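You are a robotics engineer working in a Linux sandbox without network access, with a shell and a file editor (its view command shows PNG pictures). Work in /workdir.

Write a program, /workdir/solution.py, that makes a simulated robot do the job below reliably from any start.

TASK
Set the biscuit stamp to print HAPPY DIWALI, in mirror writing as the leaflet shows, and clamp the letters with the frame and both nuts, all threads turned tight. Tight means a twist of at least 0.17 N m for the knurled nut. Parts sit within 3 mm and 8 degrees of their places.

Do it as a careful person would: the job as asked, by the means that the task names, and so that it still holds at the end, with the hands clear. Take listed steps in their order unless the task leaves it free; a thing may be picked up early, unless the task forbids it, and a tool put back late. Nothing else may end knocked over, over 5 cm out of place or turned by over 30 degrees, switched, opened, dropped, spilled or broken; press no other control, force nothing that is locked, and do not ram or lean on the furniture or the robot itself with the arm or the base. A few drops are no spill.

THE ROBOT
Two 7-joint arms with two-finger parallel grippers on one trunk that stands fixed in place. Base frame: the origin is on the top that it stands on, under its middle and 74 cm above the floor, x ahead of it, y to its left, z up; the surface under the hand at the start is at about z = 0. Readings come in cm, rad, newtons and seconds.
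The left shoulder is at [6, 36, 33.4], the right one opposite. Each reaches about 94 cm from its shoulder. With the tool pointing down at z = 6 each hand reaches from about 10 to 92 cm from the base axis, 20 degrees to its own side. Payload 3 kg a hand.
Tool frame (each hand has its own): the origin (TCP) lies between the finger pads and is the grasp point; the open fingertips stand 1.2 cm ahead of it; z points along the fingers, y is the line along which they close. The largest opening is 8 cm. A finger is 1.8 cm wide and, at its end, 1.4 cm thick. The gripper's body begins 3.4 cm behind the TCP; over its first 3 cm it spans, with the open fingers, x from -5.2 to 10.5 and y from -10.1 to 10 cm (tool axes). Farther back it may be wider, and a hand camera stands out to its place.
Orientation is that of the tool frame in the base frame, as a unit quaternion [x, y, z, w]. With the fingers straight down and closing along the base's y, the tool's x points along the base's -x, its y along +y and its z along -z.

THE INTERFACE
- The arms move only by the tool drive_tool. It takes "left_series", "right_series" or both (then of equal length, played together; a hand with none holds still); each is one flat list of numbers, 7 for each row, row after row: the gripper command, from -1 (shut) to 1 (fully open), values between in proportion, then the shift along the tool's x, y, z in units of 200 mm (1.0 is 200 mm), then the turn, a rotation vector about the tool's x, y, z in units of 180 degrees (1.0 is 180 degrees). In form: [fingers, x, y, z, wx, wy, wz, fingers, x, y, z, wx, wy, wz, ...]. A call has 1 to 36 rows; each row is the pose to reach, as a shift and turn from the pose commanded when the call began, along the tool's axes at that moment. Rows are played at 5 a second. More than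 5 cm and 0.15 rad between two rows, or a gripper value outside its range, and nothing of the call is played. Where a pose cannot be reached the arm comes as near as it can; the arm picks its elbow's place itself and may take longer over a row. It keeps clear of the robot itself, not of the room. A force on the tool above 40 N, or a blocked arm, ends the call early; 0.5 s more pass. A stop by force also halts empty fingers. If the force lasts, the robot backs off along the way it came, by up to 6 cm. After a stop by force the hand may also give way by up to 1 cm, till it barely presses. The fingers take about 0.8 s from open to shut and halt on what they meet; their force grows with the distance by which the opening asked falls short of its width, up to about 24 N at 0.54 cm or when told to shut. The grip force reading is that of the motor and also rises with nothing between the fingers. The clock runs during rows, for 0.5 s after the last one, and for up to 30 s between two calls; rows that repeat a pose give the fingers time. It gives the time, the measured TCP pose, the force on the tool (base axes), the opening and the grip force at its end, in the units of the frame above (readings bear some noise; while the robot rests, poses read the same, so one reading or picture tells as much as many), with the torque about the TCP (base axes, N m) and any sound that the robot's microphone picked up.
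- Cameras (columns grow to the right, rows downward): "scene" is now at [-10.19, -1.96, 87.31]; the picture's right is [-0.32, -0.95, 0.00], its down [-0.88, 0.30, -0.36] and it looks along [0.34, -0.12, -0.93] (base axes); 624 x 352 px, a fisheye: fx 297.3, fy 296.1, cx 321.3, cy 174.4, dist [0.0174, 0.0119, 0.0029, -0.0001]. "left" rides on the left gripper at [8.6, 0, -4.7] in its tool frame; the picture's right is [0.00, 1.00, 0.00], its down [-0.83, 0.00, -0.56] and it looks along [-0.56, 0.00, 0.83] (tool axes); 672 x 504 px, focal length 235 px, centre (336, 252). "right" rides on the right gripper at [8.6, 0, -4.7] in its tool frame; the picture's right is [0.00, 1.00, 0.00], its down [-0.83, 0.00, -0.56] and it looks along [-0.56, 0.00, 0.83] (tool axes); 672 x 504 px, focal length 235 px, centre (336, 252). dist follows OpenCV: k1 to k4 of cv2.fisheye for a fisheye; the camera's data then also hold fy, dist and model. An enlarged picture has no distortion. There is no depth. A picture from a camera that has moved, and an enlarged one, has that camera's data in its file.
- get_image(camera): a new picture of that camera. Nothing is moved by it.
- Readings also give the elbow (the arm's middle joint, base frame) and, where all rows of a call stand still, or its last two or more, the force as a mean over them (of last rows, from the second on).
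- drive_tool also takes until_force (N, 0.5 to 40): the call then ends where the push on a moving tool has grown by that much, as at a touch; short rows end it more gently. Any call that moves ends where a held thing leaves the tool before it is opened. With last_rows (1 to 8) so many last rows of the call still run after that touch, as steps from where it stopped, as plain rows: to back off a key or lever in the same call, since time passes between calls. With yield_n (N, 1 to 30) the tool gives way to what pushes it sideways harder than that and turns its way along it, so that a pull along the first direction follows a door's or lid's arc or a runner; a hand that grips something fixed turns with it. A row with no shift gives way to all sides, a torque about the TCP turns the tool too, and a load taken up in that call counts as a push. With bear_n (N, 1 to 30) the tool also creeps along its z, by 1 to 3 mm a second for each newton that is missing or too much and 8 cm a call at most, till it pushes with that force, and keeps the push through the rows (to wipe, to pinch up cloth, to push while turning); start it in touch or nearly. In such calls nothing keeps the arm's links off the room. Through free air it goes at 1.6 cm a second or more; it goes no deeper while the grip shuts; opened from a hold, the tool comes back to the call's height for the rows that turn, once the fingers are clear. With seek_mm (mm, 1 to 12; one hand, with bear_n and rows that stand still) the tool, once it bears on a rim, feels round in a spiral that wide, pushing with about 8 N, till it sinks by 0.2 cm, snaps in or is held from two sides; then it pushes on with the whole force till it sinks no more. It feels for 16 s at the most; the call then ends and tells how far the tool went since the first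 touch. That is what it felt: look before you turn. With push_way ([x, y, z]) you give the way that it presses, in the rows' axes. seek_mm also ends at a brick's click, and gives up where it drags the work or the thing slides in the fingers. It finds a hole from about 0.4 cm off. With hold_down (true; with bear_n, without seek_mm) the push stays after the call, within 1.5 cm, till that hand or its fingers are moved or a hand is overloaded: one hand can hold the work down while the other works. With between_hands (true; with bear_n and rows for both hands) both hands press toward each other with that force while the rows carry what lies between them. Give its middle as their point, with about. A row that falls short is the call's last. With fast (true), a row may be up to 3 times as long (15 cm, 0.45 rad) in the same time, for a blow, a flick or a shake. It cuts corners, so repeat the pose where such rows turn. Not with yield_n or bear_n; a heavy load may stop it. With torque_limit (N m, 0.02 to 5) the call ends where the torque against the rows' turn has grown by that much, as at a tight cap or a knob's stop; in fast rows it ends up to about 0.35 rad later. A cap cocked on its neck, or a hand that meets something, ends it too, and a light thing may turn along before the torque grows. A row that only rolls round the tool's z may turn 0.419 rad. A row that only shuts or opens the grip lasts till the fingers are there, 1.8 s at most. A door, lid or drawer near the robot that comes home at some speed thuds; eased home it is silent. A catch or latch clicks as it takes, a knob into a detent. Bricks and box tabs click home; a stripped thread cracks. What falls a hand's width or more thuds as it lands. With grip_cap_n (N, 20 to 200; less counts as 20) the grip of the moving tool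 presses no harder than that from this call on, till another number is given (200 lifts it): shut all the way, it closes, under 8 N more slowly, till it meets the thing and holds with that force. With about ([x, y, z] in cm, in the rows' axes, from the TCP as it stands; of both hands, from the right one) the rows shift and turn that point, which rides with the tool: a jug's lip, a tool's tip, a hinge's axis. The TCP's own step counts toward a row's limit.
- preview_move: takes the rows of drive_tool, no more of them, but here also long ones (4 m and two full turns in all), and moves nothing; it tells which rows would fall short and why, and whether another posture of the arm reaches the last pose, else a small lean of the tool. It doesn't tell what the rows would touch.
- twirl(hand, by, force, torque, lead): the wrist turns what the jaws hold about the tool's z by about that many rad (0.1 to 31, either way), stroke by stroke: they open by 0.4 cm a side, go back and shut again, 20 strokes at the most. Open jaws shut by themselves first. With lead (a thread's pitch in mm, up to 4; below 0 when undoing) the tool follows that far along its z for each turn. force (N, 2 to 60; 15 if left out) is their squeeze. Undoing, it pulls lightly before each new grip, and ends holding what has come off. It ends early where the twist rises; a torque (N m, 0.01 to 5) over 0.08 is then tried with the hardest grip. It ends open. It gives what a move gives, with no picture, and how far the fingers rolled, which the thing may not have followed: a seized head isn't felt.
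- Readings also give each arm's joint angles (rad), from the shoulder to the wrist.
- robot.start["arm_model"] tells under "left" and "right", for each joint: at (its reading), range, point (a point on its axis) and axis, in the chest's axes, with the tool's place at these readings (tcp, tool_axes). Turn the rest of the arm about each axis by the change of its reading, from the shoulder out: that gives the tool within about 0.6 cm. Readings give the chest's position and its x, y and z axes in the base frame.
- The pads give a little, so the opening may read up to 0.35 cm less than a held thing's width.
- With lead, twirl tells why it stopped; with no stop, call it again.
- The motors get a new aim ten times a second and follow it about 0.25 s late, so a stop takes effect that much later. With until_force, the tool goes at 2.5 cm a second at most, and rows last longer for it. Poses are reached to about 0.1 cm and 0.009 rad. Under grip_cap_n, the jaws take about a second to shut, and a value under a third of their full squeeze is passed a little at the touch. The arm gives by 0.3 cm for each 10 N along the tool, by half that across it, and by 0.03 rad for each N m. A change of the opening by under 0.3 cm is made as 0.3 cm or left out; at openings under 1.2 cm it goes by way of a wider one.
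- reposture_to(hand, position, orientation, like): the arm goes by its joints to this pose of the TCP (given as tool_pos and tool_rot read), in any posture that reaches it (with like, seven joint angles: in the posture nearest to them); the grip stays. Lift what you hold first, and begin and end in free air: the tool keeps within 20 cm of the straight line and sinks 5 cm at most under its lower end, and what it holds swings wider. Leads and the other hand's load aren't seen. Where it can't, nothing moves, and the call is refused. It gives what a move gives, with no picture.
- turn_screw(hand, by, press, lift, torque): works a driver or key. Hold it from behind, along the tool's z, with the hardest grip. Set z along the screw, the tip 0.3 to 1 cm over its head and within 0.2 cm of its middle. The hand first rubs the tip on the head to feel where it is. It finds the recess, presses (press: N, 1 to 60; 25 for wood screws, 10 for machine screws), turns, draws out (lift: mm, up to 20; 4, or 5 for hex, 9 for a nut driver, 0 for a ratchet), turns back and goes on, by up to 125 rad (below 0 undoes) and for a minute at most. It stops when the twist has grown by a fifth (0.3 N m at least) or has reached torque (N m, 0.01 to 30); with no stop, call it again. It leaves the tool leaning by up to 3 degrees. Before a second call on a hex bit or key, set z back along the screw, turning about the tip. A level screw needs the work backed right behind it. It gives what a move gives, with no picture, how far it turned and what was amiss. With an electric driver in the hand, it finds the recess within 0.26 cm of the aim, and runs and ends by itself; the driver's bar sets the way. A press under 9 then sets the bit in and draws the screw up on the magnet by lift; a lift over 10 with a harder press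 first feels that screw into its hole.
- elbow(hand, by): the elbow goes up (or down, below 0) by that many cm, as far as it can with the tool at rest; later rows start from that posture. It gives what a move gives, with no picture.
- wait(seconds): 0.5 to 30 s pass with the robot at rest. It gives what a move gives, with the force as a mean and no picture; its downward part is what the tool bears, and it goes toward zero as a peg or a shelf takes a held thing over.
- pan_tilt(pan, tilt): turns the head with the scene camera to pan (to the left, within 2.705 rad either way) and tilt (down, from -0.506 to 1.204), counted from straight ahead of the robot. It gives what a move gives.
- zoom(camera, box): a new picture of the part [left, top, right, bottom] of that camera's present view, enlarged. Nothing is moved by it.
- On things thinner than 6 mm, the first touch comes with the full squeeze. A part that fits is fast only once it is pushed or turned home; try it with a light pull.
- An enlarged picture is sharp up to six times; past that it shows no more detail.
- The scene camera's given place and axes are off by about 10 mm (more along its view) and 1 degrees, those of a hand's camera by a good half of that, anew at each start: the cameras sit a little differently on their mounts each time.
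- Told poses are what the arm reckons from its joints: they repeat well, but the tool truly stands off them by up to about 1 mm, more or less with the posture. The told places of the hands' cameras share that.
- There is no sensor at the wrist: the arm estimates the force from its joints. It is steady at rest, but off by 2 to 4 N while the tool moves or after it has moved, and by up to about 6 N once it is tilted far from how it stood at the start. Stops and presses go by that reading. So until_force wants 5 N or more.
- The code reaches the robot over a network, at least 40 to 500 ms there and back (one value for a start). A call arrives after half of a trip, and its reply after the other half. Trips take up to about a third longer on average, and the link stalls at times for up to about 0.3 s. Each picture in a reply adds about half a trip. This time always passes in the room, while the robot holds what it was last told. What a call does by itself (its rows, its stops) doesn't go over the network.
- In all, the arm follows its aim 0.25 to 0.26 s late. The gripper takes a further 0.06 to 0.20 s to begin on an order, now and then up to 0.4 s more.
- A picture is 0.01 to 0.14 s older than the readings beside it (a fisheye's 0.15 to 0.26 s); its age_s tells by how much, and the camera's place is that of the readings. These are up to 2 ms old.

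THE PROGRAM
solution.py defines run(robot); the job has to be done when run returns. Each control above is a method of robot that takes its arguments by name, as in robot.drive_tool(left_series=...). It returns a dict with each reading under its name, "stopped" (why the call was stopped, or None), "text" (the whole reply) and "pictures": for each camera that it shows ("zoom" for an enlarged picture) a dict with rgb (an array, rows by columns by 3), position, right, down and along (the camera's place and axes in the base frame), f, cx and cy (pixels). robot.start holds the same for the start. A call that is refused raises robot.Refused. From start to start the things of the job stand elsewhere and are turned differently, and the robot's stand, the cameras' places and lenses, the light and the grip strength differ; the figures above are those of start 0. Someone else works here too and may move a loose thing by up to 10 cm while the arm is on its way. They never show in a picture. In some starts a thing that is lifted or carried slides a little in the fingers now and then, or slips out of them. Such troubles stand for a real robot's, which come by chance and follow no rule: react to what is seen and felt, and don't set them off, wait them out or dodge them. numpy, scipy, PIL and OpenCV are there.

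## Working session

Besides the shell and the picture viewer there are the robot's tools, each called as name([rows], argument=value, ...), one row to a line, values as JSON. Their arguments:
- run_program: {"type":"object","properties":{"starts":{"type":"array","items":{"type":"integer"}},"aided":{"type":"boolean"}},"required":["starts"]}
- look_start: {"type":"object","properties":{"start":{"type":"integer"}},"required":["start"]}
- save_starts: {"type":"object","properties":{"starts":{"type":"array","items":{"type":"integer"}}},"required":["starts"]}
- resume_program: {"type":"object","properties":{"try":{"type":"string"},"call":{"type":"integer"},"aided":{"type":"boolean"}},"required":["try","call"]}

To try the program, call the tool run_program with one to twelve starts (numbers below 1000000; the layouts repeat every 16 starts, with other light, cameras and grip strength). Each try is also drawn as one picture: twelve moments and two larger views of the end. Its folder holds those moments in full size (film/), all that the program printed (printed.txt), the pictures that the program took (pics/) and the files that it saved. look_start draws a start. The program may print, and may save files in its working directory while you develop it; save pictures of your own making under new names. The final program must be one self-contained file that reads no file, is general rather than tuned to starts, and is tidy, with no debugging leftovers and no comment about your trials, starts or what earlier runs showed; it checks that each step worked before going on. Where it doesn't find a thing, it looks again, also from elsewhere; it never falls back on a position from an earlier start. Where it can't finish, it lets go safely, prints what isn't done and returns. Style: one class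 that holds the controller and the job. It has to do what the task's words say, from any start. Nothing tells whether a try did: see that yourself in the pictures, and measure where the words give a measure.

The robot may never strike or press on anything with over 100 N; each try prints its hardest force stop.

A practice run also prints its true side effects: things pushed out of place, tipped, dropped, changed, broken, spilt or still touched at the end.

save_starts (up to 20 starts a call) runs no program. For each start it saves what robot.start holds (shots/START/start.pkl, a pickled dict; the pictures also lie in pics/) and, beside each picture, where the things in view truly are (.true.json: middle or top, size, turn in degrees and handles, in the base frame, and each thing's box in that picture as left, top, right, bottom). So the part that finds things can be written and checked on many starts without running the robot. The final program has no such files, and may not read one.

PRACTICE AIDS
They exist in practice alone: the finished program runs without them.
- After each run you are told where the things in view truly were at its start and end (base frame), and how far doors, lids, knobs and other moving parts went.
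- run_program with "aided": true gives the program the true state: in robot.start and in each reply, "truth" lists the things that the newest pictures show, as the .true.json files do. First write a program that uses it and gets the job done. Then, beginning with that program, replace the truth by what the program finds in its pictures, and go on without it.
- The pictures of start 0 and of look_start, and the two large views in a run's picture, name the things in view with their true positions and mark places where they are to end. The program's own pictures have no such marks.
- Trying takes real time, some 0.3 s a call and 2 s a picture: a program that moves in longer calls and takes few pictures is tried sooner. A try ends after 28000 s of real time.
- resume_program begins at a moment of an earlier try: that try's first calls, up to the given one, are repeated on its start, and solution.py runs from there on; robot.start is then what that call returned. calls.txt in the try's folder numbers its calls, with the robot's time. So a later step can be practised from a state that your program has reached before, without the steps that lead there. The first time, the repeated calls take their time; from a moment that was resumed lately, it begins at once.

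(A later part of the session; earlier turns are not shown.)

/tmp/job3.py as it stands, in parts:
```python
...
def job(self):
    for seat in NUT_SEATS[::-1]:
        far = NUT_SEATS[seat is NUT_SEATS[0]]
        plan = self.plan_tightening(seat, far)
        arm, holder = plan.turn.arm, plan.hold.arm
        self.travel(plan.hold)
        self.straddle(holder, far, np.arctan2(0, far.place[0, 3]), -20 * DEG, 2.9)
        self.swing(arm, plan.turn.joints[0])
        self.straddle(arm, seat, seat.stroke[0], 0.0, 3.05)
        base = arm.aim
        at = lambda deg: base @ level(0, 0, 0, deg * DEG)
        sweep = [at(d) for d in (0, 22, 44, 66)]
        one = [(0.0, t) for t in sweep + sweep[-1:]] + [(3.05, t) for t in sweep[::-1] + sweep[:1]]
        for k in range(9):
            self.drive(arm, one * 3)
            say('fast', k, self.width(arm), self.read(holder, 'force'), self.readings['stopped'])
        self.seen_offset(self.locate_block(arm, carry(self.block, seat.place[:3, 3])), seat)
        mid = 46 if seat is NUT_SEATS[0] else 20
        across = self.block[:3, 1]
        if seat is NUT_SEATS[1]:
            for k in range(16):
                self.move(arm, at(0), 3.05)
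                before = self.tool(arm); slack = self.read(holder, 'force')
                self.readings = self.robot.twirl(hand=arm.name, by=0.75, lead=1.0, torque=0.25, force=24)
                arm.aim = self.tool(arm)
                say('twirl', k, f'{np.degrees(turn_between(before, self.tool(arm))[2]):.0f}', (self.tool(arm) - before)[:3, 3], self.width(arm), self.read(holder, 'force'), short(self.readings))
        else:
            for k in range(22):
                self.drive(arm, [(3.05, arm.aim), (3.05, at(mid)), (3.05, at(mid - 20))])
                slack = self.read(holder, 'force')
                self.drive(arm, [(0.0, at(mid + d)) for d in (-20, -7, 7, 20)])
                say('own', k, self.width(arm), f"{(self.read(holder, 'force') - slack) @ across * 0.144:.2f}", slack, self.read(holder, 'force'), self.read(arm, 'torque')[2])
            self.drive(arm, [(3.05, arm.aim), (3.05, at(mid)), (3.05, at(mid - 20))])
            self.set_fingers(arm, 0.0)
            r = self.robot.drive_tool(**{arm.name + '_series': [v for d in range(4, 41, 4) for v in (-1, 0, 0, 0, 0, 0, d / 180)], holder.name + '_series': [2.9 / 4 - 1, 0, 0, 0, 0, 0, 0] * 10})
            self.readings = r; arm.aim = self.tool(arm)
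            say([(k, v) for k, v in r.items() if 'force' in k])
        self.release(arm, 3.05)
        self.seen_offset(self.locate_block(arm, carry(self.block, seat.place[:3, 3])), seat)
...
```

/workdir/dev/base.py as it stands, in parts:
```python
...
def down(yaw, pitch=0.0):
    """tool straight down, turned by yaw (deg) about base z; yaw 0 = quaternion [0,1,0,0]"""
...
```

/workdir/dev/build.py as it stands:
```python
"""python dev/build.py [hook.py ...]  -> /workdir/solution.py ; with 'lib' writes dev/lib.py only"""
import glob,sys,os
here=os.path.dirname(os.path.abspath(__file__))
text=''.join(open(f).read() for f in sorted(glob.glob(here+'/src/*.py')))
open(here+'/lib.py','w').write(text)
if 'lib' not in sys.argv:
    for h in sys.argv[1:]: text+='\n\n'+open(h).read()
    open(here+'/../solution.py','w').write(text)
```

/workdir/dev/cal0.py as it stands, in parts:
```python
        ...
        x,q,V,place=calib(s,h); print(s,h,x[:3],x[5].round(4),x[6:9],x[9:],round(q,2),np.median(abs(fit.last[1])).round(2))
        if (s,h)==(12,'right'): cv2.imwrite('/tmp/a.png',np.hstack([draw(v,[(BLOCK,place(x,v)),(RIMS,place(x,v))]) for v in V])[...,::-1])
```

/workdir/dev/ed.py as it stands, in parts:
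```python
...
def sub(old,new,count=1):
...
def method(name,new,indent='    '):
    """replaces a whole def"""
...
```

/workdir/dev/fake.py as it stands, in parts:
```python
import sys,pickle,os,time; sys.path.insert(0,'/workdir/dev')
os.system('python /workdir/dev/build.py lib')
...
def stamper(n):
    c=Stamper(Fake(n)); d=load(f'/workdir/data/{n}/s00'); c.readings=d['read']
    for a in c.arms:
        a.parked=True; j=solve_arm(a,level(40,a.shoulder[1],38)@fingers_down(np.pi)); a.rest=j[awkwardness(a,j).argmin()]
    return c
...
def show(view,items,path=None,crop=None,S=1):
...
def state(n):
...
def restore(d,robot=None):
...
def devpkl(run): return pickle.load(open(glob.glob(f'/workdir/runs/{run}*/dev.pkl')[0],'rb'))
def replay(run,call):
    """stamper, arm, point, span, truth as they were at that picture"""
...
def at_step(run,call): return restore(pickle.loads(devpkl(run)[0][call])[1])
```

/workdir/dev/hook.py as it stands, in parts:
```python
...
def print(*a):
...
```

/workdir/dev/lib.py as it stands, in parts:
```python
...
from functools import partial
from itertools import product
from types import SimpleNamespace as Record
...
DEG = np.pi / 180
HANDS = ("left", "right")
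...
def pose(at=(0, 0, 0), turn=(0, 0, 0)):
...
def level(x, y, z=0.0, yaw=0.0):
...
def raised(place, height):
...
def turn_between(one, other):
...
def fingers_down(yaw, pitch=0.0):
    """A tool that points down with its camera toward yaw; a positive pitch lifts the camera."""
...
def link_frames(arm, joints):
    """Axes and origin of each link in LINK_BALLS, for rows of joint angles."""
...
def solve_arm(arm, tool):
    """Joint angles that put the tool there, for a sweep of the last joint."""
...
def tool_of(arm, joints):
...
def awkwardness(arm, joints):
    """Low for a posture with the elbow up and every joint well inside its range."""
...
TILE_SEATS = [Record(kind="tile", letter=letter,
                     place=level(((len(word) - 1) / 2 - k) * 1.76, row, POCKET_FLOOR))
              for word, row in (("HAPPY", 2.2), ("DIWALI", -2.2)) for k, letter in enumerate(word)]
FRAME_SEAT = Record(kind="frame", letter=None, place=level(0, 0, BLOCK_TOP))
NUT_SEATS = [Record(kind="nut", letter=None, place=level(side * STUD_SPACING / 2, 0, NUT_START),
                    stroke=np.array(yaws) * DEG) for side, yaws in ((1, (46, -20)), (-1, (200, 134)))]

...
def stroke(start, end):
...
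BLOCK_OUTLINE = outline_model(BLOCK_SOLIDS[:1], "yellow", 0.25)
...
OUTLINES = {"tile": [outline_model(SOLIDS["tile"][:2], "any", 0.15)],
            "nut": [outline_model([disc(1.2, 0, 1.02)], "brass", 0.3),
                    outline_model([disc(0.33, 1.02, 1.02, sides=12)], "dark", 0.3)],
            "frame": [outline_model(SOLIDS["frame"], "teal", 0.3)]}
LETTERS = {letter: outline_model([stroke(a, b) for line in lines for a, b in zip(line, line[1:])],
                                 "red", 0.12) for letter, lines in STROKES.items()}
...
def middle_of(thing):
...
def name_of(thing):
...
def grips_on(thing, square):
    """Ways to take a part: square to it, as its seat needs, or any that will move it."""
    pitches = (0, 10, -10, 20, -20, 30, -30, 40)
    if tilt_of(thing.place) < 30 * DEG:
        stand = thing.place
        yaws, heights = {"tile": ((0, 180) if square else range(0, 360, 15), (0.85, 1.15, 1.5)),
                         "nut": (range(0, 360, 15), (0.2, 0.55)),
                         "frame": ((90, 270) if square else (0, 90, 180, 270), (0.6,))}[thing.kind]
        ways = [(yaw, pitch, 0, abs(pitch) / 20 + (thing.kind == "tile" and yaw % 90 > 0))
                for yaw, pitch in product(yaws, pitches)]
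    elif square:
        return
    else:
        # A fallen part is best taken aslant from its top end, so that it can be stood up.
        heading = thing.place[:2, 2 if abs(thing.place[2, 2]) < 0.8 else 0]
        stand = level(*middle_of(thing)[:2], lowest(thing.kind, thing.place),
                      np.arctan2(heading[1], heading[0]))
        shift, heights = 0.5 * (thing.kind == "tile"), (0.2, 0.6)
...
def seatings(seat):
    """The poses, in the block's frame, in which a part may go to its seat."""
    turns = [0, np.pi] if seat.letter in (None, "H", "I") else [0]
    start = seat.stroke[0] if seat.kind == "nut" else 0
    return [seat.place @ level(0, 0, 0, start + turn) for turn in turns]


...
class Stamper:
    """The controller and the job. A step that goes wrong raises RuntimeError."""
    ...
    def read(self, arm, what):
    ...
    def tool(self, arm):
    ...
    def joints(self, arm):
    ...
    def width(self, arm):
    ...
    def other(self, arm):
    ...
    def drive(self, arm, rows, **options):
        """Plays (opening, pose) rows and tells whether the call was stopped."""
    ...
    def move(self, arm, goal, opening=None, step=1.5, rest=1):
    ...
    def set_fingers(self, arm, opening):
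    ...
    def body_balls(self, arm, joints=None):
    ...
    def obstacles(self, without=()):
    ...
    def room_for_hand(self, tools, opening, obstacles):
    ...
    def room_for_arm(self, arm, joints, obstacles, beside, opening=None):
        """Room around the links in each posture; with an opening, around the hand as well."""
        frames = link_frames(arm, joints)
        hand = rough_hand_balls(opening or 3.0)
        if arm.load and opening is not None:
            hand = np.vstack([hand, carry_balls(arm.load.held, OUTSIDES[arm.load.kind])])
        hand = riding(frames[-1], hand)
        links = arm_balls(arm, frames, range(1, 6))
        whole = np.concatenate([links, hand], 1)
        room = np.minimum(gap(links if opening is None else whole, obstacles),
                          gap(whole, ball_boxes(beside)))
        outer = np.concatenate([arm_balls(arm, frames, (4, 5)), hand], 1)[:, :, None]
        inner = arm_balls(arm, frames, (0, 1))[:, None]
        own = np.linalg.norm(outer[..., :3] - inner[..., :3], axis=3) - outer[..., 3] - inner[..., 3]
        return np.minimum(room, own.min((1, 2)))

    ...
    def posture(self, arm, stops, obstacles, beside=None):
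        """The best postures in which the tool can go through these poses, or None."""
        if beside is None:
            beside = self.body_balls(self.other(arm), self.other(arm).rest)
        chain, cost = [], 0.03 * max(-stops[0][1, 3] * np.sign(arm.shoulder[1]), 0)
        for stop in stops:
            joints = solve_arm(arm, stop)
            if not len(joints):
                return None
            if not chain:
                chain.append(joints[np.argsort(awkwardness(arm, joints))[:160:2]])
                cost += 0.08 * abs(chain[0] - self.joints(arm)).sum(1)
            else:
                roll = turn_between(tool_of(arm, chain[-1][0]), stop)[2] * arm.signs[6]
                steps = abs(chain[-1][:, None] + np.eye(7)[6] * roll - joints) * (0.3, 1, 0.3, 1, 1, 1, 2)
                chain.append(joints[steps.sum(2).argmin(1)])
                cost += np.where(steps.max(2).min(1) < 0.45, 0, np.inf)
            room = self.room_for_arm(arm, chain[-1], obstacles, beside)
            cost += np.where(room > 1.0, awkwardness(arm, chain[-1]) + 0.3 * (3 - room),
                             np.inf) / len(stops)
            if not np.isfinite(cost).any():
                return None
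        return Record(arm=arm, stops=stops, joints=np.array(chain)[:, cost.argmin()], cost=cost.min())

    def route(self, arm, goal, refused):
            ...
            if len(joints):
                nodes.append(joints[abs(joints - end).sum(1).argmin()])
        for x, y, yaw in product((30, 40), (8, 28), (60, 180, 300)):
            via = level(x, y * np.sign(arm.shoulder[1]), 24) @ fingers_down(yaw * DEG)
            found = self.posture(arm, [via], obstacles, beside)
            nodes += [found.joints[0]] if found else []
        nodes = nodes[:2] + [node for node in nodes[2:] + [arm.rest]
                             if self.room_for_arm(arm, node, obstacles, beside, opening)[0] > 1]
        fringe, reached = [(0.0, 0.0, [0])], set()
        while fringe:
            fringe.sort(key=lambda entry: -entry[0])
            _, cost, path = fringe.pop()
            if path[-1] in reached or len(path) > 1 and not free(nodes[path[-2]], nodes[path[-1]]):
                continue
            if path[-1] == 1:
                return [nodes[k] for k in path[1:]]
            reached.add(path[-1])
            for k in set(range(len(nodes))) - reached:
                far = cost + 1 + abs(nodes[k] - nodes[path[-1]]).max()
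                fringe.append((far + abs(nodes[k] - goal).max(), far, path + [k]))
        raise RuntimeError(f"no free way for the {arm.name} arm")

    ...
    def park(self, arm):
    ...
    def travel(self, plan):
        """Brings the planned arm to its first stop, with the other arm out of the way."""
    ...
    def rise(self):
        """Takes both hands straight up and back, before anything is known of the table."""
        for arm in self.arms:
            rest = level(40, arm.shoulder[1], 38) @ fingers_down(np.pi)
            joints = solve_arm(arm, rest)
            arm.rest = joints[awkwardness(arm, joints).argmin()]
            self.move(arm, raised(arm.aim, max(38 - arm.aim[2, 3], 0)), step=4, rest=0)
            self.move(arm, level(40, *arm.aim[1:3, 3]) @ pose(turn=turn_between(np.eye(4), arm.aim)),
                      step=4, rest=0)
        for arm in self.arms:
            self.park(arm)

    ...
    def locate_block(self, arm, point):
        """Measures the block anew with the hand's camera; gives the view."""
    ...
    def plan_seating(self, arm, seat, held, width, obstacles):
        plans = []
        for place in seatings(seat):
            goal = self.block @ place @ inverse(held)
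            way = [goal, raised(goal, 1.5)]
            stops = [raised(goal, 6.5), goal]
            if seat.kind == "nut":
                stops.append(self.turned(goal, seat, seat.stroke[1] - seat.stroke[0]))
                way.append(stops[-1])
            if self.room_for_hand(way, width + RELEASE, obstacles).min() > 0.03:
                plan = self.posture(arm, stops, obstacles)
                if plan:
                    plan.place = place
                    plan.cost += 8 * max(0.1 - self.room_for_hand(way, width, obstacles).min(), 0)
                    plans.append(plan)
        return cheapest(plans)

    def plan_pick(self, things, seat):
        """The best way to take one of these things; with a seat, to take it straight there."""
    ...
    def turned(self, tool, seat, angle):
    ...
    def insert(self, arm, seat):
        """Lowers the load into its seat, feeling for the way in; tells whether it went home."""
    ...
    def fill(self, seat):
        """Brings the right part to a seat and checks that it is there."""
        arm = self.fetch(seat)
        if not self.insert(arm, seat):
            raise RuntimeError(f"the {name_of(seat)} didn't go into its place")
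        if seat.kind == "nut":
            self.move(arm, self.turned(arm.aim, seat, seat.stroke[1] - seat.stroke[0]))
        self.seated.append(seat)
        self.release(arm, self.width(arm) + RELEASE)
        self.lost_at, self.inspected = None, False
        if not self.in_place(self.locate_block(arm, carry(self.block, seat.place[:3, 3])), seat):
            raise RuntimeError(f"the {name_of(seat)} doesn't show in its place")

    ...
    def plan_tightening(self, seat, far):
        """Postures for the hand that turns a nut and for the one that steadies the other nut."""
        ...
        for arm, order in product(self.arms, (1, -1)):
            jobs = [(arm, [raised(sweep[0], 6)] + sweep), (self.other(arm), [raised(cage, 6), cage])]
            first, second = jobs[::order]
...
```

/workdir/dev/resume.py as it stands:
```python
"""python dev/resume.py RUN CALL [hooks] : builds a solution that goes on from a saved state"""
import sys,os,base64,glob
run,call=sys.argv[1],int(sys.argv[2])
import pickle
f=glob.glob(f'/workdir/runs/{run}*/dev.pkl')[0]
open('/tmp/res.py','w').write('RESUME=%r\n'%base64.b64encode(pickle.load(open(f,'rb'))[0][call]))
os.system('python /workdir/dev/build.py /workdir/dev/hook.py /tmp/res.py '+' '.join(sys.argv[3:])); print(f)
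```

```bash
cd /workdir; cat > /tmp/q2.py <<'E'
import sys; sys.path.insert(0,'/workdir/dev')
from fake import *
D=devpkl('019_start8'); print(sorted(D[1])[-12:])
ims=[]
for call in (439,444):
    c,arm,p,span,T=replay('019_start8',call)
    b0=c.block.copy()
    v=c.locate_block(arm,p)
    B=[t for t in T if 'block' in t['name']][0]
    print(arm.name,c.block[:3,3],B['centre'],c.mounts[arm.name][:3,3],np.degrees(turn_between(np.eye(4),c.mounts[arm.name])))
    items=[(BLOCK_OUTLINE,c.block)]+[(LETTERS[s.letter],c.block@s.place) for s in TILE_SEATS]+[(o,c.block@s.place) for s in NUT_SEATS for o in OUTLINES['nut']]+[(OUTLINES['frame'][0],c.block@FRAME_SEAT.place)]
    ims.append(show(v,items))
cv2.imwrite('/tmp/a.png',np.hstack(ims)[...,::-1])
E
python /tmp/q2.py
```

```text
[444, 540, 558, 561, 564, 567, 572, 668, 686, 689, 694, 790]
right [38.75 -2.77 -0.02] [38.7, -2.8, 1.9] [-0.01 -0.24  0.37] [-0.11 -0.07  0.35]
left [38.63 -3.   -0.01] [38.7, -2.8, 1.9] [ 0.    1.11 -0.18] [-0.34  0.26  0.56]
```

View /tmp/a.png

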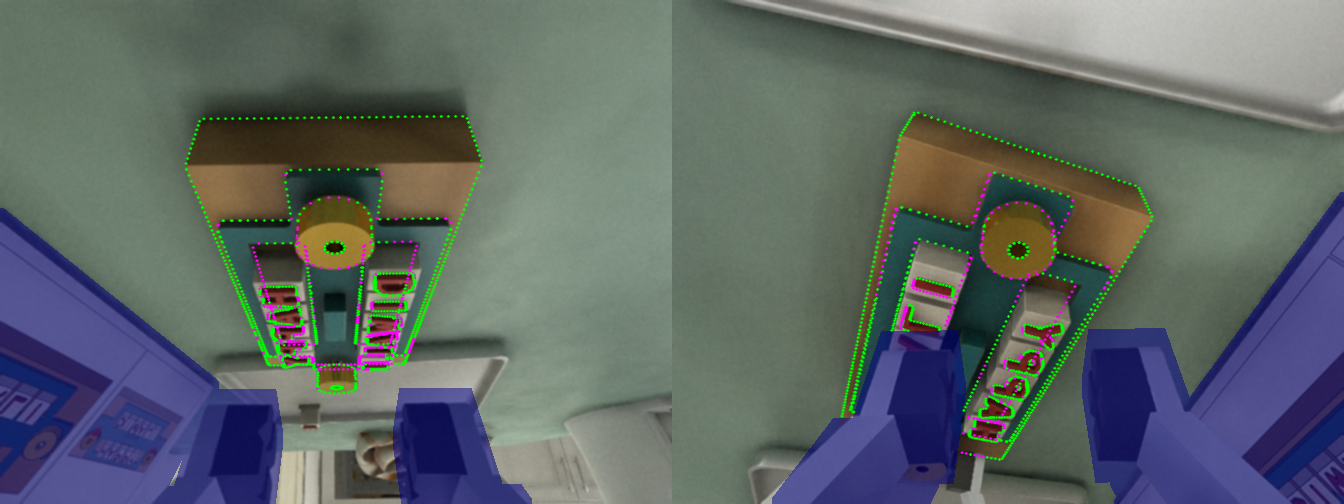

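```bash
cd /workdir; python - <<'E'
import sys; sys.path.insert(0,'dev')
from ed import *
sub("((1, (46, -20)), (-1, (200, 134)))","((1, (42, -18)), (-1, (198, 138)))")
sub("start = seat.stroke[0] if seat.kind","start = seat.stroke.mean() if seat.kind")
sub("stops.append(self.turned(goal, seat, seat.stroke[1] - seat.stroke[0]))","stops.append(self.turned(goal, seat, -np.ptp(seat.stroke) / 2))")
sub("self.move(arm, self.turned(arm.aim, seat, seat.stroke[1] - seat.stroke[0]))","self.move(arm, self.turned(arm.aim, seat, -np.ptp(seat.stroke) / 2))")
sub("[raised(sweep[0], 6)] + sweep","[raised(sweep[1], 6), sweep[1]] + sweep")
s=open('/tmp/job3.py').read()
s=s.replace("seat.stroke[0], 0.0, 3.05)\n        base = arm.aim","seat.stroke.mean(), 0.0, 3.2)\n        base = arm.aim @ level(0, 0, 0, -30 * DEG)\n        self.set_fingers(arm, 0.0); self.move(arm, arm.aim, 3.05); self.move(arm, base)")
s=s.replace("(0, 22, 44, 66)","(0, 20, 40, 60)").replace("mid = 46 if seat is NUT_SEATS[0] else 20","mid = 42 if seat is NUT_SEATS[0] else 18").replace("mid - 20","mid - 18").replace("(-20, -7, 7, 20)","(-18, -6, 6, 18)").replace("range(9)","range(10)")
s=s.replace("self.drive(arm, [(3.05, arm.aim), (3.05, at(mid)), (3.05, at(mid - 18))])","self.drive(arm, [(3.05, arm.aim), (3.05, at(mid)), (3.05, at(mid - 18)), (3.05, at(mid - 18))])")
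open('/tmp/job3.py','w').write(s)
E
python dev/resume.py 019_start8 436 /tmp/job3.py
```

```text
/workdir/runs/019_start8/dev.pkl
```

resume_program(try="019_start8", call=436, aided=true)

```text
start 8: the program ran to its end; ended at 984 s after 68 calls; force stops 0; side effects: none; picture: runs/023_start8/film.png
truly, at the start (base frame, cm): stamp block middle [38.7, -3.0, 1.9], turned -96.0 degrees; letter h tile middle [38.2, 23.6, 1.6], turned -88.0 degrees; letter a tile middle [30.8, 16.5, 1.6], turned -100.0 degrees; letter p tile middle [27.1, -3.8, 1.2], turned 163.0 degrees; letter p tile middle [22.8, 11.5, 1.2], turned -5.0 degrees; letter d tile middle [57.7, 23.1, 1.2], turned -61.0 degrees; letter i tile middle [48.4, -9.5, 1.2], turned 83.0 degrees; letter w tile middle [30.7, -29.1, 1.6], turned -34.0 degrees; letter a tile middle [38.4, 18.4, 1.6], turned -88.0 degrees; letter l tile middle [41.7, -23.1, 1.6], turned 77.0 degrees; letter i tile middle [21.0, 2.4, 1.2], turned -8.0 degrees; teal frame middle [36.0, -44.2, 1.4], turned -169.0 degrees; knurled nut middle [43.3, -37.1, 0.9], turned -52.0 degrees; knurled nut middle [26.0, -13.0, 0.5], turned 92.0 degrees; letter e tile middle [44.4, 23.8, 1.6], turned -88.0 degrees; stamp leaflet middle [62.3, -5.1, 13.3], turned -89.0 degrees
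truly, at the end (base frame, cm): stamp block middle [38.6, -3.1, 1.9], turned -97.0 degrees; letter h tile middle [40.3, -6.9, 3.0], turned -97.0 degrees; letter a tile middle [36.5, -2.0, 3.0], turned -97.0 degrees; letter p tile middle [40.8, -3.4, 3.0], turned -97.0 degrees; letter p tile middle [41.0, -1.6, 3.0], turned -97.0 degrees; letter y tile middle [41.2, 0.1, 3.0], turned -96.0 degrees; letter d tile middle [35.9, -7.2, 3.0], turned -96.0 degrees; letter i tile middle [36.9, 1.5, 3.0], turned 84.0 degrees; letter w tile middle [36.3, -3.8, 3.0], turned -97.0 degrees; letter a tile middle [40.5, -5.1, 3.0], turned -97.0 degrees; letter l tile middle [36.7, -0.3, 3.0], turned -96.0 degrees; letter i tile middle [36.1, -5.5, 3.0], turned 84.0 degrees; teal frame middle [38.6, -3.1, 3.1], turned -96.0 degrees; knurled nut middle [39.4, 4.0, 3.3], turned 130.0 degrees; knurled nut middle [37.8, -10.3, 3.9], turned 63.0 degrees; letter tray middle [38.4, 18.4, 0.7], turned -88.0 degrees
Traceback (most recent call last):
  File "solution.py", line 1799, in run
    globals().get('job', Stamper.work)(c)
    ~~~~~~~~~~~~~~~~~~~~~~~~~~~~~~~~~~^^^
  File "solution.py", line 1854, in job
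    for a in (holder, arm): self.move(a, pose((0, 10 * np.sign(a.shoulder[1]), 5)) @ a.aim)
                            ~~~~~~~~~^^^^^^^^^^^^^^^^^^^^^^^^^^^^^^^^^^^^^^^^^^^^^^^^^^^^^^
  File "solution.py", line 821, in move
    raise RuntimeError(f"the {arm.name} hand was stopped: {self.readings['stopped']}")
RuntimeError: the right hand was stopped: stopped in row 5 (right hand): the arm was blocked (forearm on something outside); the commanded pose is now the measured one
```

```bash
cd /workdir; cut -c1-420 runs/023_start8/log.txt
```

```text
[441 669s] block [-0.02  0.03 -0.  ] 0.17 q1.00 err[-0.01  0.05]0.3
[441 669s] seen nut [-0.01 -0.01 -0.01] 0.7
[446 677s] block [-0.07 -0.26 -0.01] -0.24 q0.99 err[-0.07 -0.21]0.0
[446 677s] seen nut [-0.02 -0.01  0.  ] 0.54
[452 696s] fast 0 3.1 [-0.2  0.6 -0.9] None
[453 705s] fast 1 3.1 [-0.3  0.6 -1. ] None
[454 714s] fast 2 3.1 [-0.2  0.7 -0.9] None
[455 723s] fast 3 3.07 [-0.1  0.8 -0.9] None
[456 732s] fast 4 3.07 [-0.3  0.6 -0.9] None
[457 741s] fast 5 3.07 [-0.2  0.5 -0.8] None
[458 750s] fast 6 3.07 [-0.2  0.5 -0.8] None
[459 759s] fast 7 3.07 [-0.2  0.5 -0.9] None
[460 767s] fast 8 3.07 [-0.3  0.6 -0.9] None
[461 776s] fast 9 3.07 [-0.5  0.6 -1. ] None
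[462 776s] block [-0.2  -0.27  0.02] -1.25 q1.00 err[-0.07 -0.18]-0.2
[462 776s] seen nut [-0.    0.01 -0.5 ] 0.58
[464 784s] twirl 0 43 [ 0.   -0.02 -0.01] 3.79 [-0.4  0.6 -0.1] fingers rolled: 0.75 | strokes: 1
[466 792s] twirl 1 43 [-0.02  0.03 -0.01] 3.84 [-0.7  1.2 -0.7] fingers rolled: 0.75 | strokes: 1
[468 801s] twirl 2 43 [-0.01  0.02 -0.02] 3.77 [-0.8  1.  -0.7] fingers rolled: 0.75 | strokes: 1
[470 810s] twirl 3 43 [ 0.   -0.04 -0.02] 3.82 [-0.7  0.9 -0.8] fingers rolled: 0.75 | strokes: 1
[472 818s] twirl 4 43 [-0.04 -0.03  0.  ] 3.79 [-1.1  0.9 -0.8] fingers rolled: 0.75 | strokes: 1
[474 828s] twirl 5 43 [ 0.   -0.01 -0.01] 3.82 [-0.6  1.  -0.8] fingers rolled: 0.75 | strokes: 1
[476 836s] twirl 6 43 [ 0.   -0.01 -0.03] 3.79 [-0.8  1.1 -0.8] fingers rolled: 0.75 | strokes: 1
[478 851s] twirl 7 18 [0.1  0.06 0.01] 3.79 [-0.8  1.8 -1.1] fingers rolled: 0.157 | strokes: 2 | stopped: the twist at the wrist rose to the torque asked for
[480 866s] twirl 8 18 [0.1 0.  0. ] 3.79 [-0.8  1.9 -1. ] fingers rolled: 0.262 | strokes: 2 | stopped: the twist at the wrist rose to the torque asked for
[482 883s] twirl 9 41 [ 0.01 -0.01  0.  ] 3.79 [-0.9  2.2 -1. ] fingers rolled: 0.75 | strokes: 2
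[484 899s] twirl 10 19 [-0.02  0.01 -0.02] 3.79 [-0.9  2.  -1. ] fingers rolled: 0.314 | strokes: 2 | stopped: the twist at the wrist rose to the torque asked for
[486 914s] twirl 11 19 [-0.01 -0.01 -0.01] 3.79 [-0.6  2.1 -1.7] fingers rolled: 0.314 | strokes: 2 | stopped: the twist at the wrist rose to the torque asked for
[488 929s] twirl 12 19 [ 0.05  0.01 -0.02] 3.79 [-0.8  2.1 -1.7] fingers rolled: 0.314 | strokes: 2 | stopped: the twist at the wrist rose to the torque asked for
[490 944s] twirl 13 21 [0.01 0.   0.  ] 3.79 [-1.   2.1 -1.7] fingers rolled: 0.314 | strokes: 2 | stopped: the twist at the wrist rose to the torque asked for
[492 958s] twirl 14 19 [ 0.03  0.04 -0.04] 3.79 [-0.8  2.  -1.6] fingers rolled: 0.314 | strokes: 2 | stopped: the twist at the wrist rose to the torque asked for
[494 968s] twirl 15 43 [0.11 0.   0.03] 3.79 [-0.2  2.3 -1.7] fingers rolled: 0.75 | strokes: 1
[498 972s] block [ 0.11 -0.    0.01] 0.44 q1.00 err[-0.07 -0.18]0.2
[498 972s] seen nut [-0.04 -0.01 -0.57] 0.59
[501 976s] ===== parted cpu1 pics4
[504 984s] TEXT right joints allow a turn about the tool's z of: [3.316, -3.491] the right forearm leant on something, up to 93 N hardest press of base, trunk or arm so far: 74 N stops so far: 1 stopped in row 5 (right hand): the arm was blocked (forearm on something outside); the commanded pose is now the measured one
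[504 984s] !! Traceback (most recent call last):
  File "solution.py", line 1799, in run
    globals().get('job', Stamper.work)(c)
    ~~~~~~~~~~~~~~~~~~~~~~~~~~~~~~~~~~^^^
  File "solution.py", line 1854, in job
    for a in (holder, arm): self.move(a, pose((0, 10 * np.sign(a.shoulder[1]), 5)) @ a.aim)
                            ~~~~~~~~~^^^^^^^^^^^^^^^^^^^^^^^^^^^^^^^^^^^^^^^^^^^^^^^^^^^^^^
  File "solution.py", line 821, in move
    raise RuntimeError(f"the {arm.name} hand was stopped: {self.readings['stopped']}")
RuntimeError: the right hand was stopped: stopped in row 5 (right hand): the arm was blocked (forearm on something outside); the commanded pose is now the measured one

[504 984s] END cpu1 pics4
```

View /workdir/runs/023_start8/film.png

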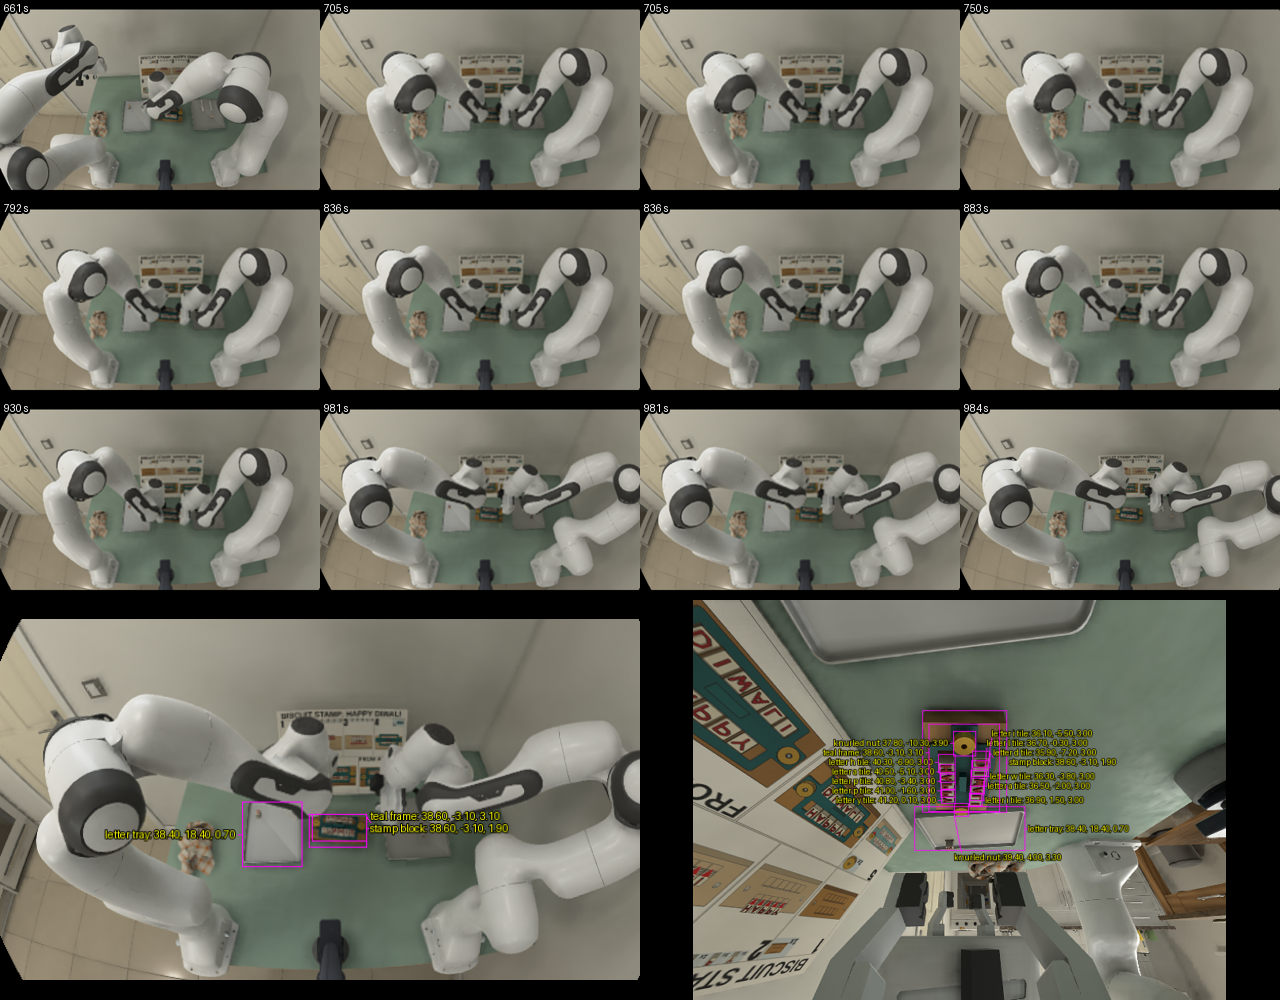

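```bash
cd /workdir; cat > /tmp/q3.py <<'E'
import sys; sys.path.insert(0,'/workdir/dev')
from fake import *
D=devpkl('023_start8'); print(sorted(D[0]),sorted(D[1]))
for call in sorted(D[1]):
    c=restore(pickle.loads(D[1][call])[1])
    print(call,[(c.joints(a),c.read(a,'elbow')) for a in c.arms])
c=at_step('023_start8',501); print([(c.joints(a),c.read(a,'elbow'),c.tool(a)[:3,3]) for a in c.arms],c.walls,c.leaflet[:3,3])
for r in ('019_start0','019_start1','019_start5','019_start8'):
    V=devpkl(r)[1]; f=[]
    for k in V:
        d=pickle.loads(V[k])[1]['readings']; f+=[d[h+'_gripper_force'] for h in HANDS]
    print(r,np.percentile([x for x in f if x>5],[10,50,90]))
E
python /tmp/q3.py
```

```text
[501] [441, 446, 462, 498]
441 [(array([-0.01, -0.69,  0.01,  2.58,  0.01,  1.25, -0.  ]), array([-7.78, 35.7 , 63.04])), (array([-0.76,  0.4 ,  1.12,  2.77, -0.75,  0.06, -0.42]), array([ 22.52, -41.31,  61.09]))]
446 [(array([ 0.73,  0.2 ,  0.03,  2.53, -0.01,  0.42, -1.11]), array([16.5 , 26.31, 62.8 ])), (array([-0.12,  0.45,  0.48,  2.71, -0.77, -0.16, -0.4 ]), array([ 26.72, -34.69,  58.6 ]))]
462 [(array([ 0.83,  0.38, -0.06,  2.5 ,  0.08,  0.27, -0.65]), array([19.29, 22.  , 59.79])), (array([-0.12,  0.45,  0.48,  2.71, -0.77, -0.16, -0.4 ]), array([ 26.72, -34.69,  58.6 ]))]
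498 [(array([ 0.12,  0.26,  0.59,  2.52, -0.35,  0.43, -1.1 ]), array([20.11, 29.7 , 62.22])), (array([-0.13,  0.46,  0.49,  2.71, -0.77, -0.16, -0.4 ]), array([ 26.82, -34.81,  58.61]))]
[(array([ 0.12,  0.26,  0.59,  2.52, -0.35,  0.43, -1.1 ]), array([20.11, 29.7 , 62.22]), array([39.42,  4.17,  9.79])), (array([-0.7 ,  0.4 ,  1.06,  2.77, -0.76,  0.04, -0.41]), array([ 22.91, -40.81,  60.89]), array([ 37.94, -10.16,  10.  ]))] [[  1.07 -58.93]
 [ 74.36  55.  ]] [62.69 -5.1  -0.  ]
019_start0 [23.7 23.9 24.4]
019_start1 [44.5 44.9 45. ]
019_start5 [39.8 39.9 40.2]
019_start8 [21.6 21.9 22.4]
```

```bash
cd /workdir
python - <<'E'
import sys; sys.path.insert(0,'dev')
from ed import *
method('route','''
    def leg_is_free(self, arm, one, two, room_in):
        """Whether a straight line of the joints is clear. Near its ends it may be as tight as they are."""
        share = np.linspace(0, 1, 8 + int(abs(two - one).max() * 14))[:, None]
        joints = one + share * (two - one)
        path = link_frames(arm, joints)[-1][1]
        if (np.linalg.norm(path - path[0] - share * (path[-1] - path[0]), axis=1).max() > 17
                or path[:, 2].min() < min(path[0, 2], path[-1, 2]) - 4):
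            return False
        room = room_in(joints)
        needed = np.min([room[end] - 0.2 + 0.25 * np.linalg.norm(path - path[end], axis=1)
                         for end in (0, -1)], 0)
        return (room >= np.minimum(needed, 1.8)).all()

    def route(self, arm, goal, refused):
        """Postures to pass on the way to the goal: the shortest way over a growing, random road map."""
        room_in = partial(self.room_for_arm, arm, obstacles=self.obstacles(), opening=self.width(arm),
                          beside=self.body_balls(self.other(arm)))
        nodes, free, chance = [self.joints(arm), goal], {}, np.random.default_rng(len(refused))
        for spread in np.linspace(2, 14, 12):
            fringe, reached = [(0.0, 0.0, [0])], {}
            while fringe:
                _, cost, path = heappop(fringe)
                last, leg = path[-1], tuple(path[-2:])
                if last in reached:
                    continue
                if last and leg not in free:
                    free[leg] = (tuple(nodes[leg[0]].round(1)), tuple(nodes[last])) not in refused and (
                        self.leg_is_free(arm, nodes[leg[0]], nodes[last], room_in))
                if last and not free[leg]:
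                    continue
                if last == 1:
                    return [nodes[k] for k in path[1:]]
                reached[last] = path
                for k in set(range(len(nodes))) - set(reached):
                    far = cost + 1 + abs(nodes[k] - nodes[last]).max()
                    heappush(fringe, (far + abs(nodes[k] - goal).max(), far, path + [k]))
            for share in (0, 0, 0, 0.2, 0.5, 0.5, 0.8, 1, 1, 1):
                guess = nodes[0] + share * (goal - nodes[0])
                shift = chance.normal((0, 0, 7), (spread, spread, 4))
                joints = solve_arm(arm, pose(shift) @ tool_of(arm, guess))
                joints = joints[np.argsort(abs(joints - guess).sum(1) + awkwardness(arm, joints))[:1]]
                if len(joints) and room_in(joints)[0] > 1.8:
                    nodes.append(joints[0])
        raise RuntimeError(f"no free way for the {arm.name} arm")
''')
sub("reached = [(0.0, 0.0, [0])], {}","reached = [(0.0, 0.0, [0])], set()")
sub("reached[last] = path","reached.add(last)")
sub("set(range(len(nodes))) - set(reached)","set(range(len(nodes))) - reached")
sub("from itertools import product","from heapq import heappop, heappush\nfrom itertools import product")
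sub("return np.minimum(room, own.min((1, 2)))","return np.minimum(room, own.min((1, 2)) - 3)")
sub("rest = level(40, arm.shoulder[1], 38) @ fingers_down(np.pi)","rest = level(42, arm.shoulder[1], 50) @ fingers_down(np.pi)")
sub("""            cost += np.where(room > 1.0, awkwardness(arm, chain[-1]) + 0.3 * (3 - room),
                             np.inf) / len(stops)""","""            elbow = link_frames(arm, chain[-1])[2][1][:, 1]
            to_wall = np.minimum(elbow - self.walls[0, 1], self.walls[1, 1] - elbow)
            strain = awkwardness(arm, chain[-1]) + 0.3 * (3 - room) + 0.1 * np.maximum(22 - to_wall, 0)
            cost += np.where(room > 1.0, strain, np.inf) / len(stops)""")
# grips shifted off the neighbour
sub("""        ways = [(yaw, pitch, 0, abs(pitch) / 20 + (thing.kind == "tile" and yaw % 90 > 0))
                for yaw, pitch in product(yaws, pitches)]""","""        shifts = (-0.25, 0.25) if square and thing.kind == "tile" else (0,)
        ways = [(yaw, pitch, shift, abs(pitch) / 20 + (thing.kind == "tile" and yaw % 90 > 0))
                for yaw, pitch, shift in product(yaws, pitches, shifts)]""")
sub("plan.cost += 8 * max(0.1 - self.room_for_hand(way, width, obstacles).min(), 0)","plan.cost += 12 * max(0.24 - self.room_for_hand(way, width, obstacles).min(), 0)")
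E
sed -i 's/level(40,a.shoulder\[1\],38)/level(42,a.shoulder[1],50)/' dev/fake.py
cat > /tmp/t7.py <<'E'
"""plans + routes through a whole job, kinematic only"""
import sys; sys.path.insert(0,'/workdir/dev')
from fake import *
import lib
def setj(c,a,j,w=None):
    T=tool_of(a,j); r=c.readings=dict(c.readings); r[a.name+'_joint angles']=j; r[a.name+'_tool_pos']=T[:3,3]; r[a.name+'_tool_rot']=Rotation.from_matrix(T[:3,:3]).as_quat(); a.aim=T
    if w is not None: r[a.name+'_gripper_width']=w; a.opening=w
LEGS=[]
def swing(c,a,goal):
    t0=time.time()
    try: way=c.route(a,goal,set()); LEGS.append(f'{len(way)}'+(f'({time.time()-t0:.0f}s)' if time.time()-t0>1.5 else ''))
    except RuntimeError: LEGS.append(f'NOWAY({time.time()-t0:.0f}s)')
    setj(c,a,goal); a.parked=False
Stamper.swing=swing
def legs():
    s=','.join(LEGS); LEGS.clear(); return '' if set(s)<=set('1,') else '['+s+']'
for n in map(int,sys.argv[1:]):
    c=state(n); out=[]; T0=time.time()
    for a in c.arms:
        j=solve_arm(a,level(42,a.shoulder[1],50)@fingers_down(np.pi)); a.rest=j[awkwardness(a,j).argmin()]; setj(c,a,a.rest,3.0); a.parked=True
    for seat in TILE_SEATS+[FRAME_SEAT]+NUT_SEATS:
        th=[t for t in c.things if (t.kind,t.letter)==(seat.kind,seat.letter)] or [t for t in c.things if (t.kind,t.letter)==(seat.kind,None)]
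        t0=time.time()
        if not th: out.append(name_of(seat)+' MISSING'); c.seated.append(seat); continue
        p=th[0].letter==seat.letter and c.plan_pick(th,seat) or c.plan_pick(th,None); t=time.time()-t0
        if not p: out.append(f'{name_of(seat)} NOPLAN{middle_of(th[0])[:2].round()} {t:.0f}s'); c.things=[x for x in c.things if x is not th[0]]
        else:
            g=p.grip; a=p.arm; pitch=np.degrees(np.arcsin(g.tool[2,0]))
            c.travel(p); c.things=[x for x in c.things if x is not g.thing]
            if p.direct:
                a.load=Record(kind=seat.kind,letter=seat.letter,held=g.held); setj(c,a,p.joints[0],g.width)
                q=c.plan_seating(a,seat,g.held,g.width,c.obstacles()); c.travel(q); a.load=None; setj(c,a,q.joints[0],g.width+.7)
            out.append(f"{seat.letter or seat.kind}:{a.name[0]}{p.cost:.1f}"+(f' p{pitch:.0f}' if abs(pitch)>3 else '')+('' if p.direct else ' STAGE')+(f'@{middle_of(g.thing)[:2].round()}' if p.cost>4 or not p.direct else '')+(f' {t:.0f}s' if t>4 else '')+legs())
        c.seated.append(seat)
    for seat in NUT_SEATS[::-1]:
        p=c.plan_tightening(seat,NUT_SEATS[seat is NUT_SEATS[0]])
        if p:
            c.travel(p.hold); setj(c,p.hold.arm,p.hold.joints[-1],2.9); c.swing(p.turn.arm,p.turn.joints[0]); c.park(p.turn.arm); setj(c,p.hold.arm,p.hold.joints[0]); c.park(p.hold.arm)
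        out.append('T:'+(f'{p.turn.arm.name[0]}{p.cost:.1f} e{link_frames(c.arms[1],(p.hold if p.hold.arm is c.arms[1] else p.turn).joints)[2][1][:,1].min()-c.walls[0,1]:.0f}' if p else 'NONE')+legs())
    print(n,f'{time.time()-T0:.0f}s',' '.join(out),flush=True)
E
ls /tmp/state*.pkl | wc -l; (OMP_NUM_THREADS=1 python /tmp/t7.py 0 1 2 3 4 5 6 7 > /tmp/o1 2>&1 & sleep 2; OMP_NUM_THREADS=1 python /tmp/t7.py 8 9 10 11 12 13 14 15 > /tmp/o2 2>&1; wait); cat /tmp/o1 /tmp/o2
```

```text
16
0 4s H:r1.5[2,1] A:r0.9 P:r1.1 P:r1.0 Y:l1.3 D:l1.0 I:l1.8[2,2] W:l1.3 A:l1.3 p-10 L:l2.7 p10[2,2] I:r2.9 p30[1,2,2] frame:l1.7[1,2,1] nut:l1.6 nut:r1.4 T:l1.0 e26 T:r1.0 e30
1 4s H:r1.4[2,1] A:r0.8 P:r1.7 P:r2.3 Y:l1.5[2,2,1] D:r1.1 I:r0.7 W:r1.1 p-10 A:r5.5 p40@[54. 25.][2,2] L:l1.1 I:l2.2 p20 frame:l3.9 p-10[3,2] nut:l1.3 nut:l1.4 T:l1.7 e22 T:r1.1 e28
2 10s H:r1.7[2,1] A:l0.6 P:l0.9[1,2] P:r2.4 p-10[2,2,1] Y:r0.9 D:r2.1 p-10 STAGE@[33. 43.] I:r0.8 W:l2.3 STAGE@[ 25. -27.][1,2] A:r1.7[2,2,1] L:r1.8 STAGE@[ 40. -31.] I:r1.5[2,1] frame:r0.5 nut:r0.5 nut NOPLAN[ 30. -10.] 6s T:l0.8 e26 T:r1.4 e27
3 5s H:r1.3 A:r0.7 P:r0.7 P:r0.3 Y:l1.5[1,2,1] D:l5.8 p40@[ 49. -15.][1,3] I:r1.2 W:r2.1 A:l1.6[1,1,2] L:r0.7 I:l0.8 p-10 STAGE@[46.  2.] frame:l1.2 p-10 nut:r0.9[1,2,2] nut:l3.0 p-10[1,2,1] T:l1.4 e24 T:r1.0 e29
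4 7s H:r1.8[2,1] A:r0.5 P:r1.0 P:l0.8 Y:l0.7 D:l1.2 STAGE@[49. 14.] I:r2.2 p10[1,2,1] W:l1.3[1,2,1] A:l1.3[2,1] L:l0.3 STAGE@[48.  9.] I:r3.6 p-10[1,2,1] frame:r0.8[3,3] nut:r0.5 nut:r1.3 p10[2,2] T:l1.4 e26 T:r2.2 e29[2,1,1,2]
5 3s H:r1.4 A:r0.3 P:r1.4 P:l1.5 Y:l0.8 D:l2.5 p-20[1,2] I:r0.6 W:r0.4 A:r0.8 L:r0.7[2,2] I:r1.1 frame:l2.6 p9[1,3,1] nut:l1.1 nut:l1.0 T:l0.7 e22 T:r1.0 e31
6 8s H:l2.2 A:l0.9 P:r1.4 P:r1.4 p10 Y:r1.0 D:r2.0 I:r0.6 W:l0.9 A:r1.8[1,2,1] L:r0.5 I:r2.2 frame:l1.8 p-3[1,2,1] nut:l0.7 nut NOPLAN[ 48. -14.] 4s T:l0.8 e21 T:r1.6 e29
7 6s H:r1.7[3,1] A:r0.8 P:l1.4 p-10[1,1,3] P:l3.2 p-10 STAGE@[31. 45.] Y:l1.4[3,1] D:l1.0 I:r1.3[2,2,1] W:l5.0 p-30@[ 7. -7.] A:r1.7[2,2,1] L:r0.4 I:l4.4 p40@[28. 39.] frame:r1.0 nut:r0.7[3,2] nut:r1.0 T:l1.5 e22[1,1,1,2] T:r2.2 e28[3,1,1,2]
8 4s H:r1.3 A:r0.7 P:r0.3 P:r0.5 Y:l1.4[1,2,1] D:l0.4[3,3] I:r0.8 W:l1.7[1,2,1] A:r1.2 L:r1.9 I:r0.3 STAGE@[ 48. -10.] frame:r1.7 p8[1,2] nut:l1.2 nut:r1.5 T:l1.3 e25 T:r1.0 e30
9 5s H:r1.5[2,1] A:r0.9 P:r1.1 P:l2.0 p20[1,1,2] Y:l1.6 D:r0.8 I:l0.9[1,2,3] W:l3.7 p-20 STAGE@[ 18. -34.][2] A:r1.8[2,1,1] L:l0.8 p-10 STAGE@[41.  8.] I:r2.2 p20[1,2,1] frame:l2.0[1,2,1] nut:l0.9 nut MISSING T:l1.5 e19[1,2,1,1,2] T:r1.7 e30[2,1,1,2]
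10 6s H:r1.7[2,1] A:r1.2 P:r0.9 P:l2.4 p10[1,2,1] Y:l0.7 D:r1.4 I:r2.6 p-20 W:r1.2 A:r1.9 L:r1.2 I:r3.3 p20 frame:l1.5[1,2,1] nut:l0.3 nut:l0.9 T:l0.7 e21 T:r1.7 e29
11 4s H:r1.2 A:r0.8 P:r0.4 P:r0.9 Y:l1.5[1,2,1] D:l0.9 I:r1.1 W:r1.6 STAGE@[ 49. -11.] A:l1.6 L tile MISSING I:r1.5[1,2,1] frame:r0.5[2,2] nut:r0.7 nut:r3.1 p10 T:l1.5 e24 T:r1.0 e29
12 6s H:r1.3[2,1] A:l1.1[1,2,3] P:l1.1[1,2] P:r1.2[2,2,1] Y:l1.4[1,2,1] D:r2.7 p10[1,2,1] I:l1.4 p-10[1,1,3] W:r0.7 A:r0.7 L:r3.3 p-30 STAGE@[ 60. -31.][3] I:r3.5 p-30 STAGE@[10. -0.][NOWAY(1s)] frame:l1.6 p8[1,2,1] nut:l0.8 nut:l1.5 T:l0.9 e26 T:r1.0 e30
13 7s H:r1.6[2,1] A:l1.0 P:r0.8 P:r1.1[1,2] Y:l1.3 D:l0.3 STAGE@[44. 19.] I:r1.1[2,1,1] W:l9.2 STAGE@[ 20. -24.][1,2] A:r1.4[2,2,1] L:l2.2 p-10 STAGE@[ 17. -30.][1,2] I:l0.4 STAGE@[42. 10.][2] frame:l1.0 nut:l2.2 nut:l3.7 p20 T:l1.5 e19[1,2,1,1,2] T:r1.7 e30[2,1,1,2]
14 5s H:r1.4[2,1] A:r0.7 P:r0.5 P:r2.1 STAGE@[44. -2.] Y:l1.5[2,2,1] D:r1.7[1,2,1] I:r1.2[2,2] W:l1.5[1,2,1] A:r1.7[1,2,1] L:l1.8[1,2,1] I:r3.8 p-20[1,2,1] frame:r1.1 p-17[2,2] nut:l1.3 nut:l1.5[1,2] T:l2.0 e22[1,3,1,1,2] T:r1.8 e28
15 5s H:r1.8[2,1] A:r1.2 P:r0.6 P:r1.6[2,2] Y:r1.1 D:r0.4 I:l0.7[1,1,3] W:r1.5[1,2,1] A:r1.5 L:r0.7 I:r4.2 p30@[48. 13.] frame:r0.8[3,3] nut:r0.3 nut:l1.1 T:l0.6 e22 T:r1.6 e29
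```

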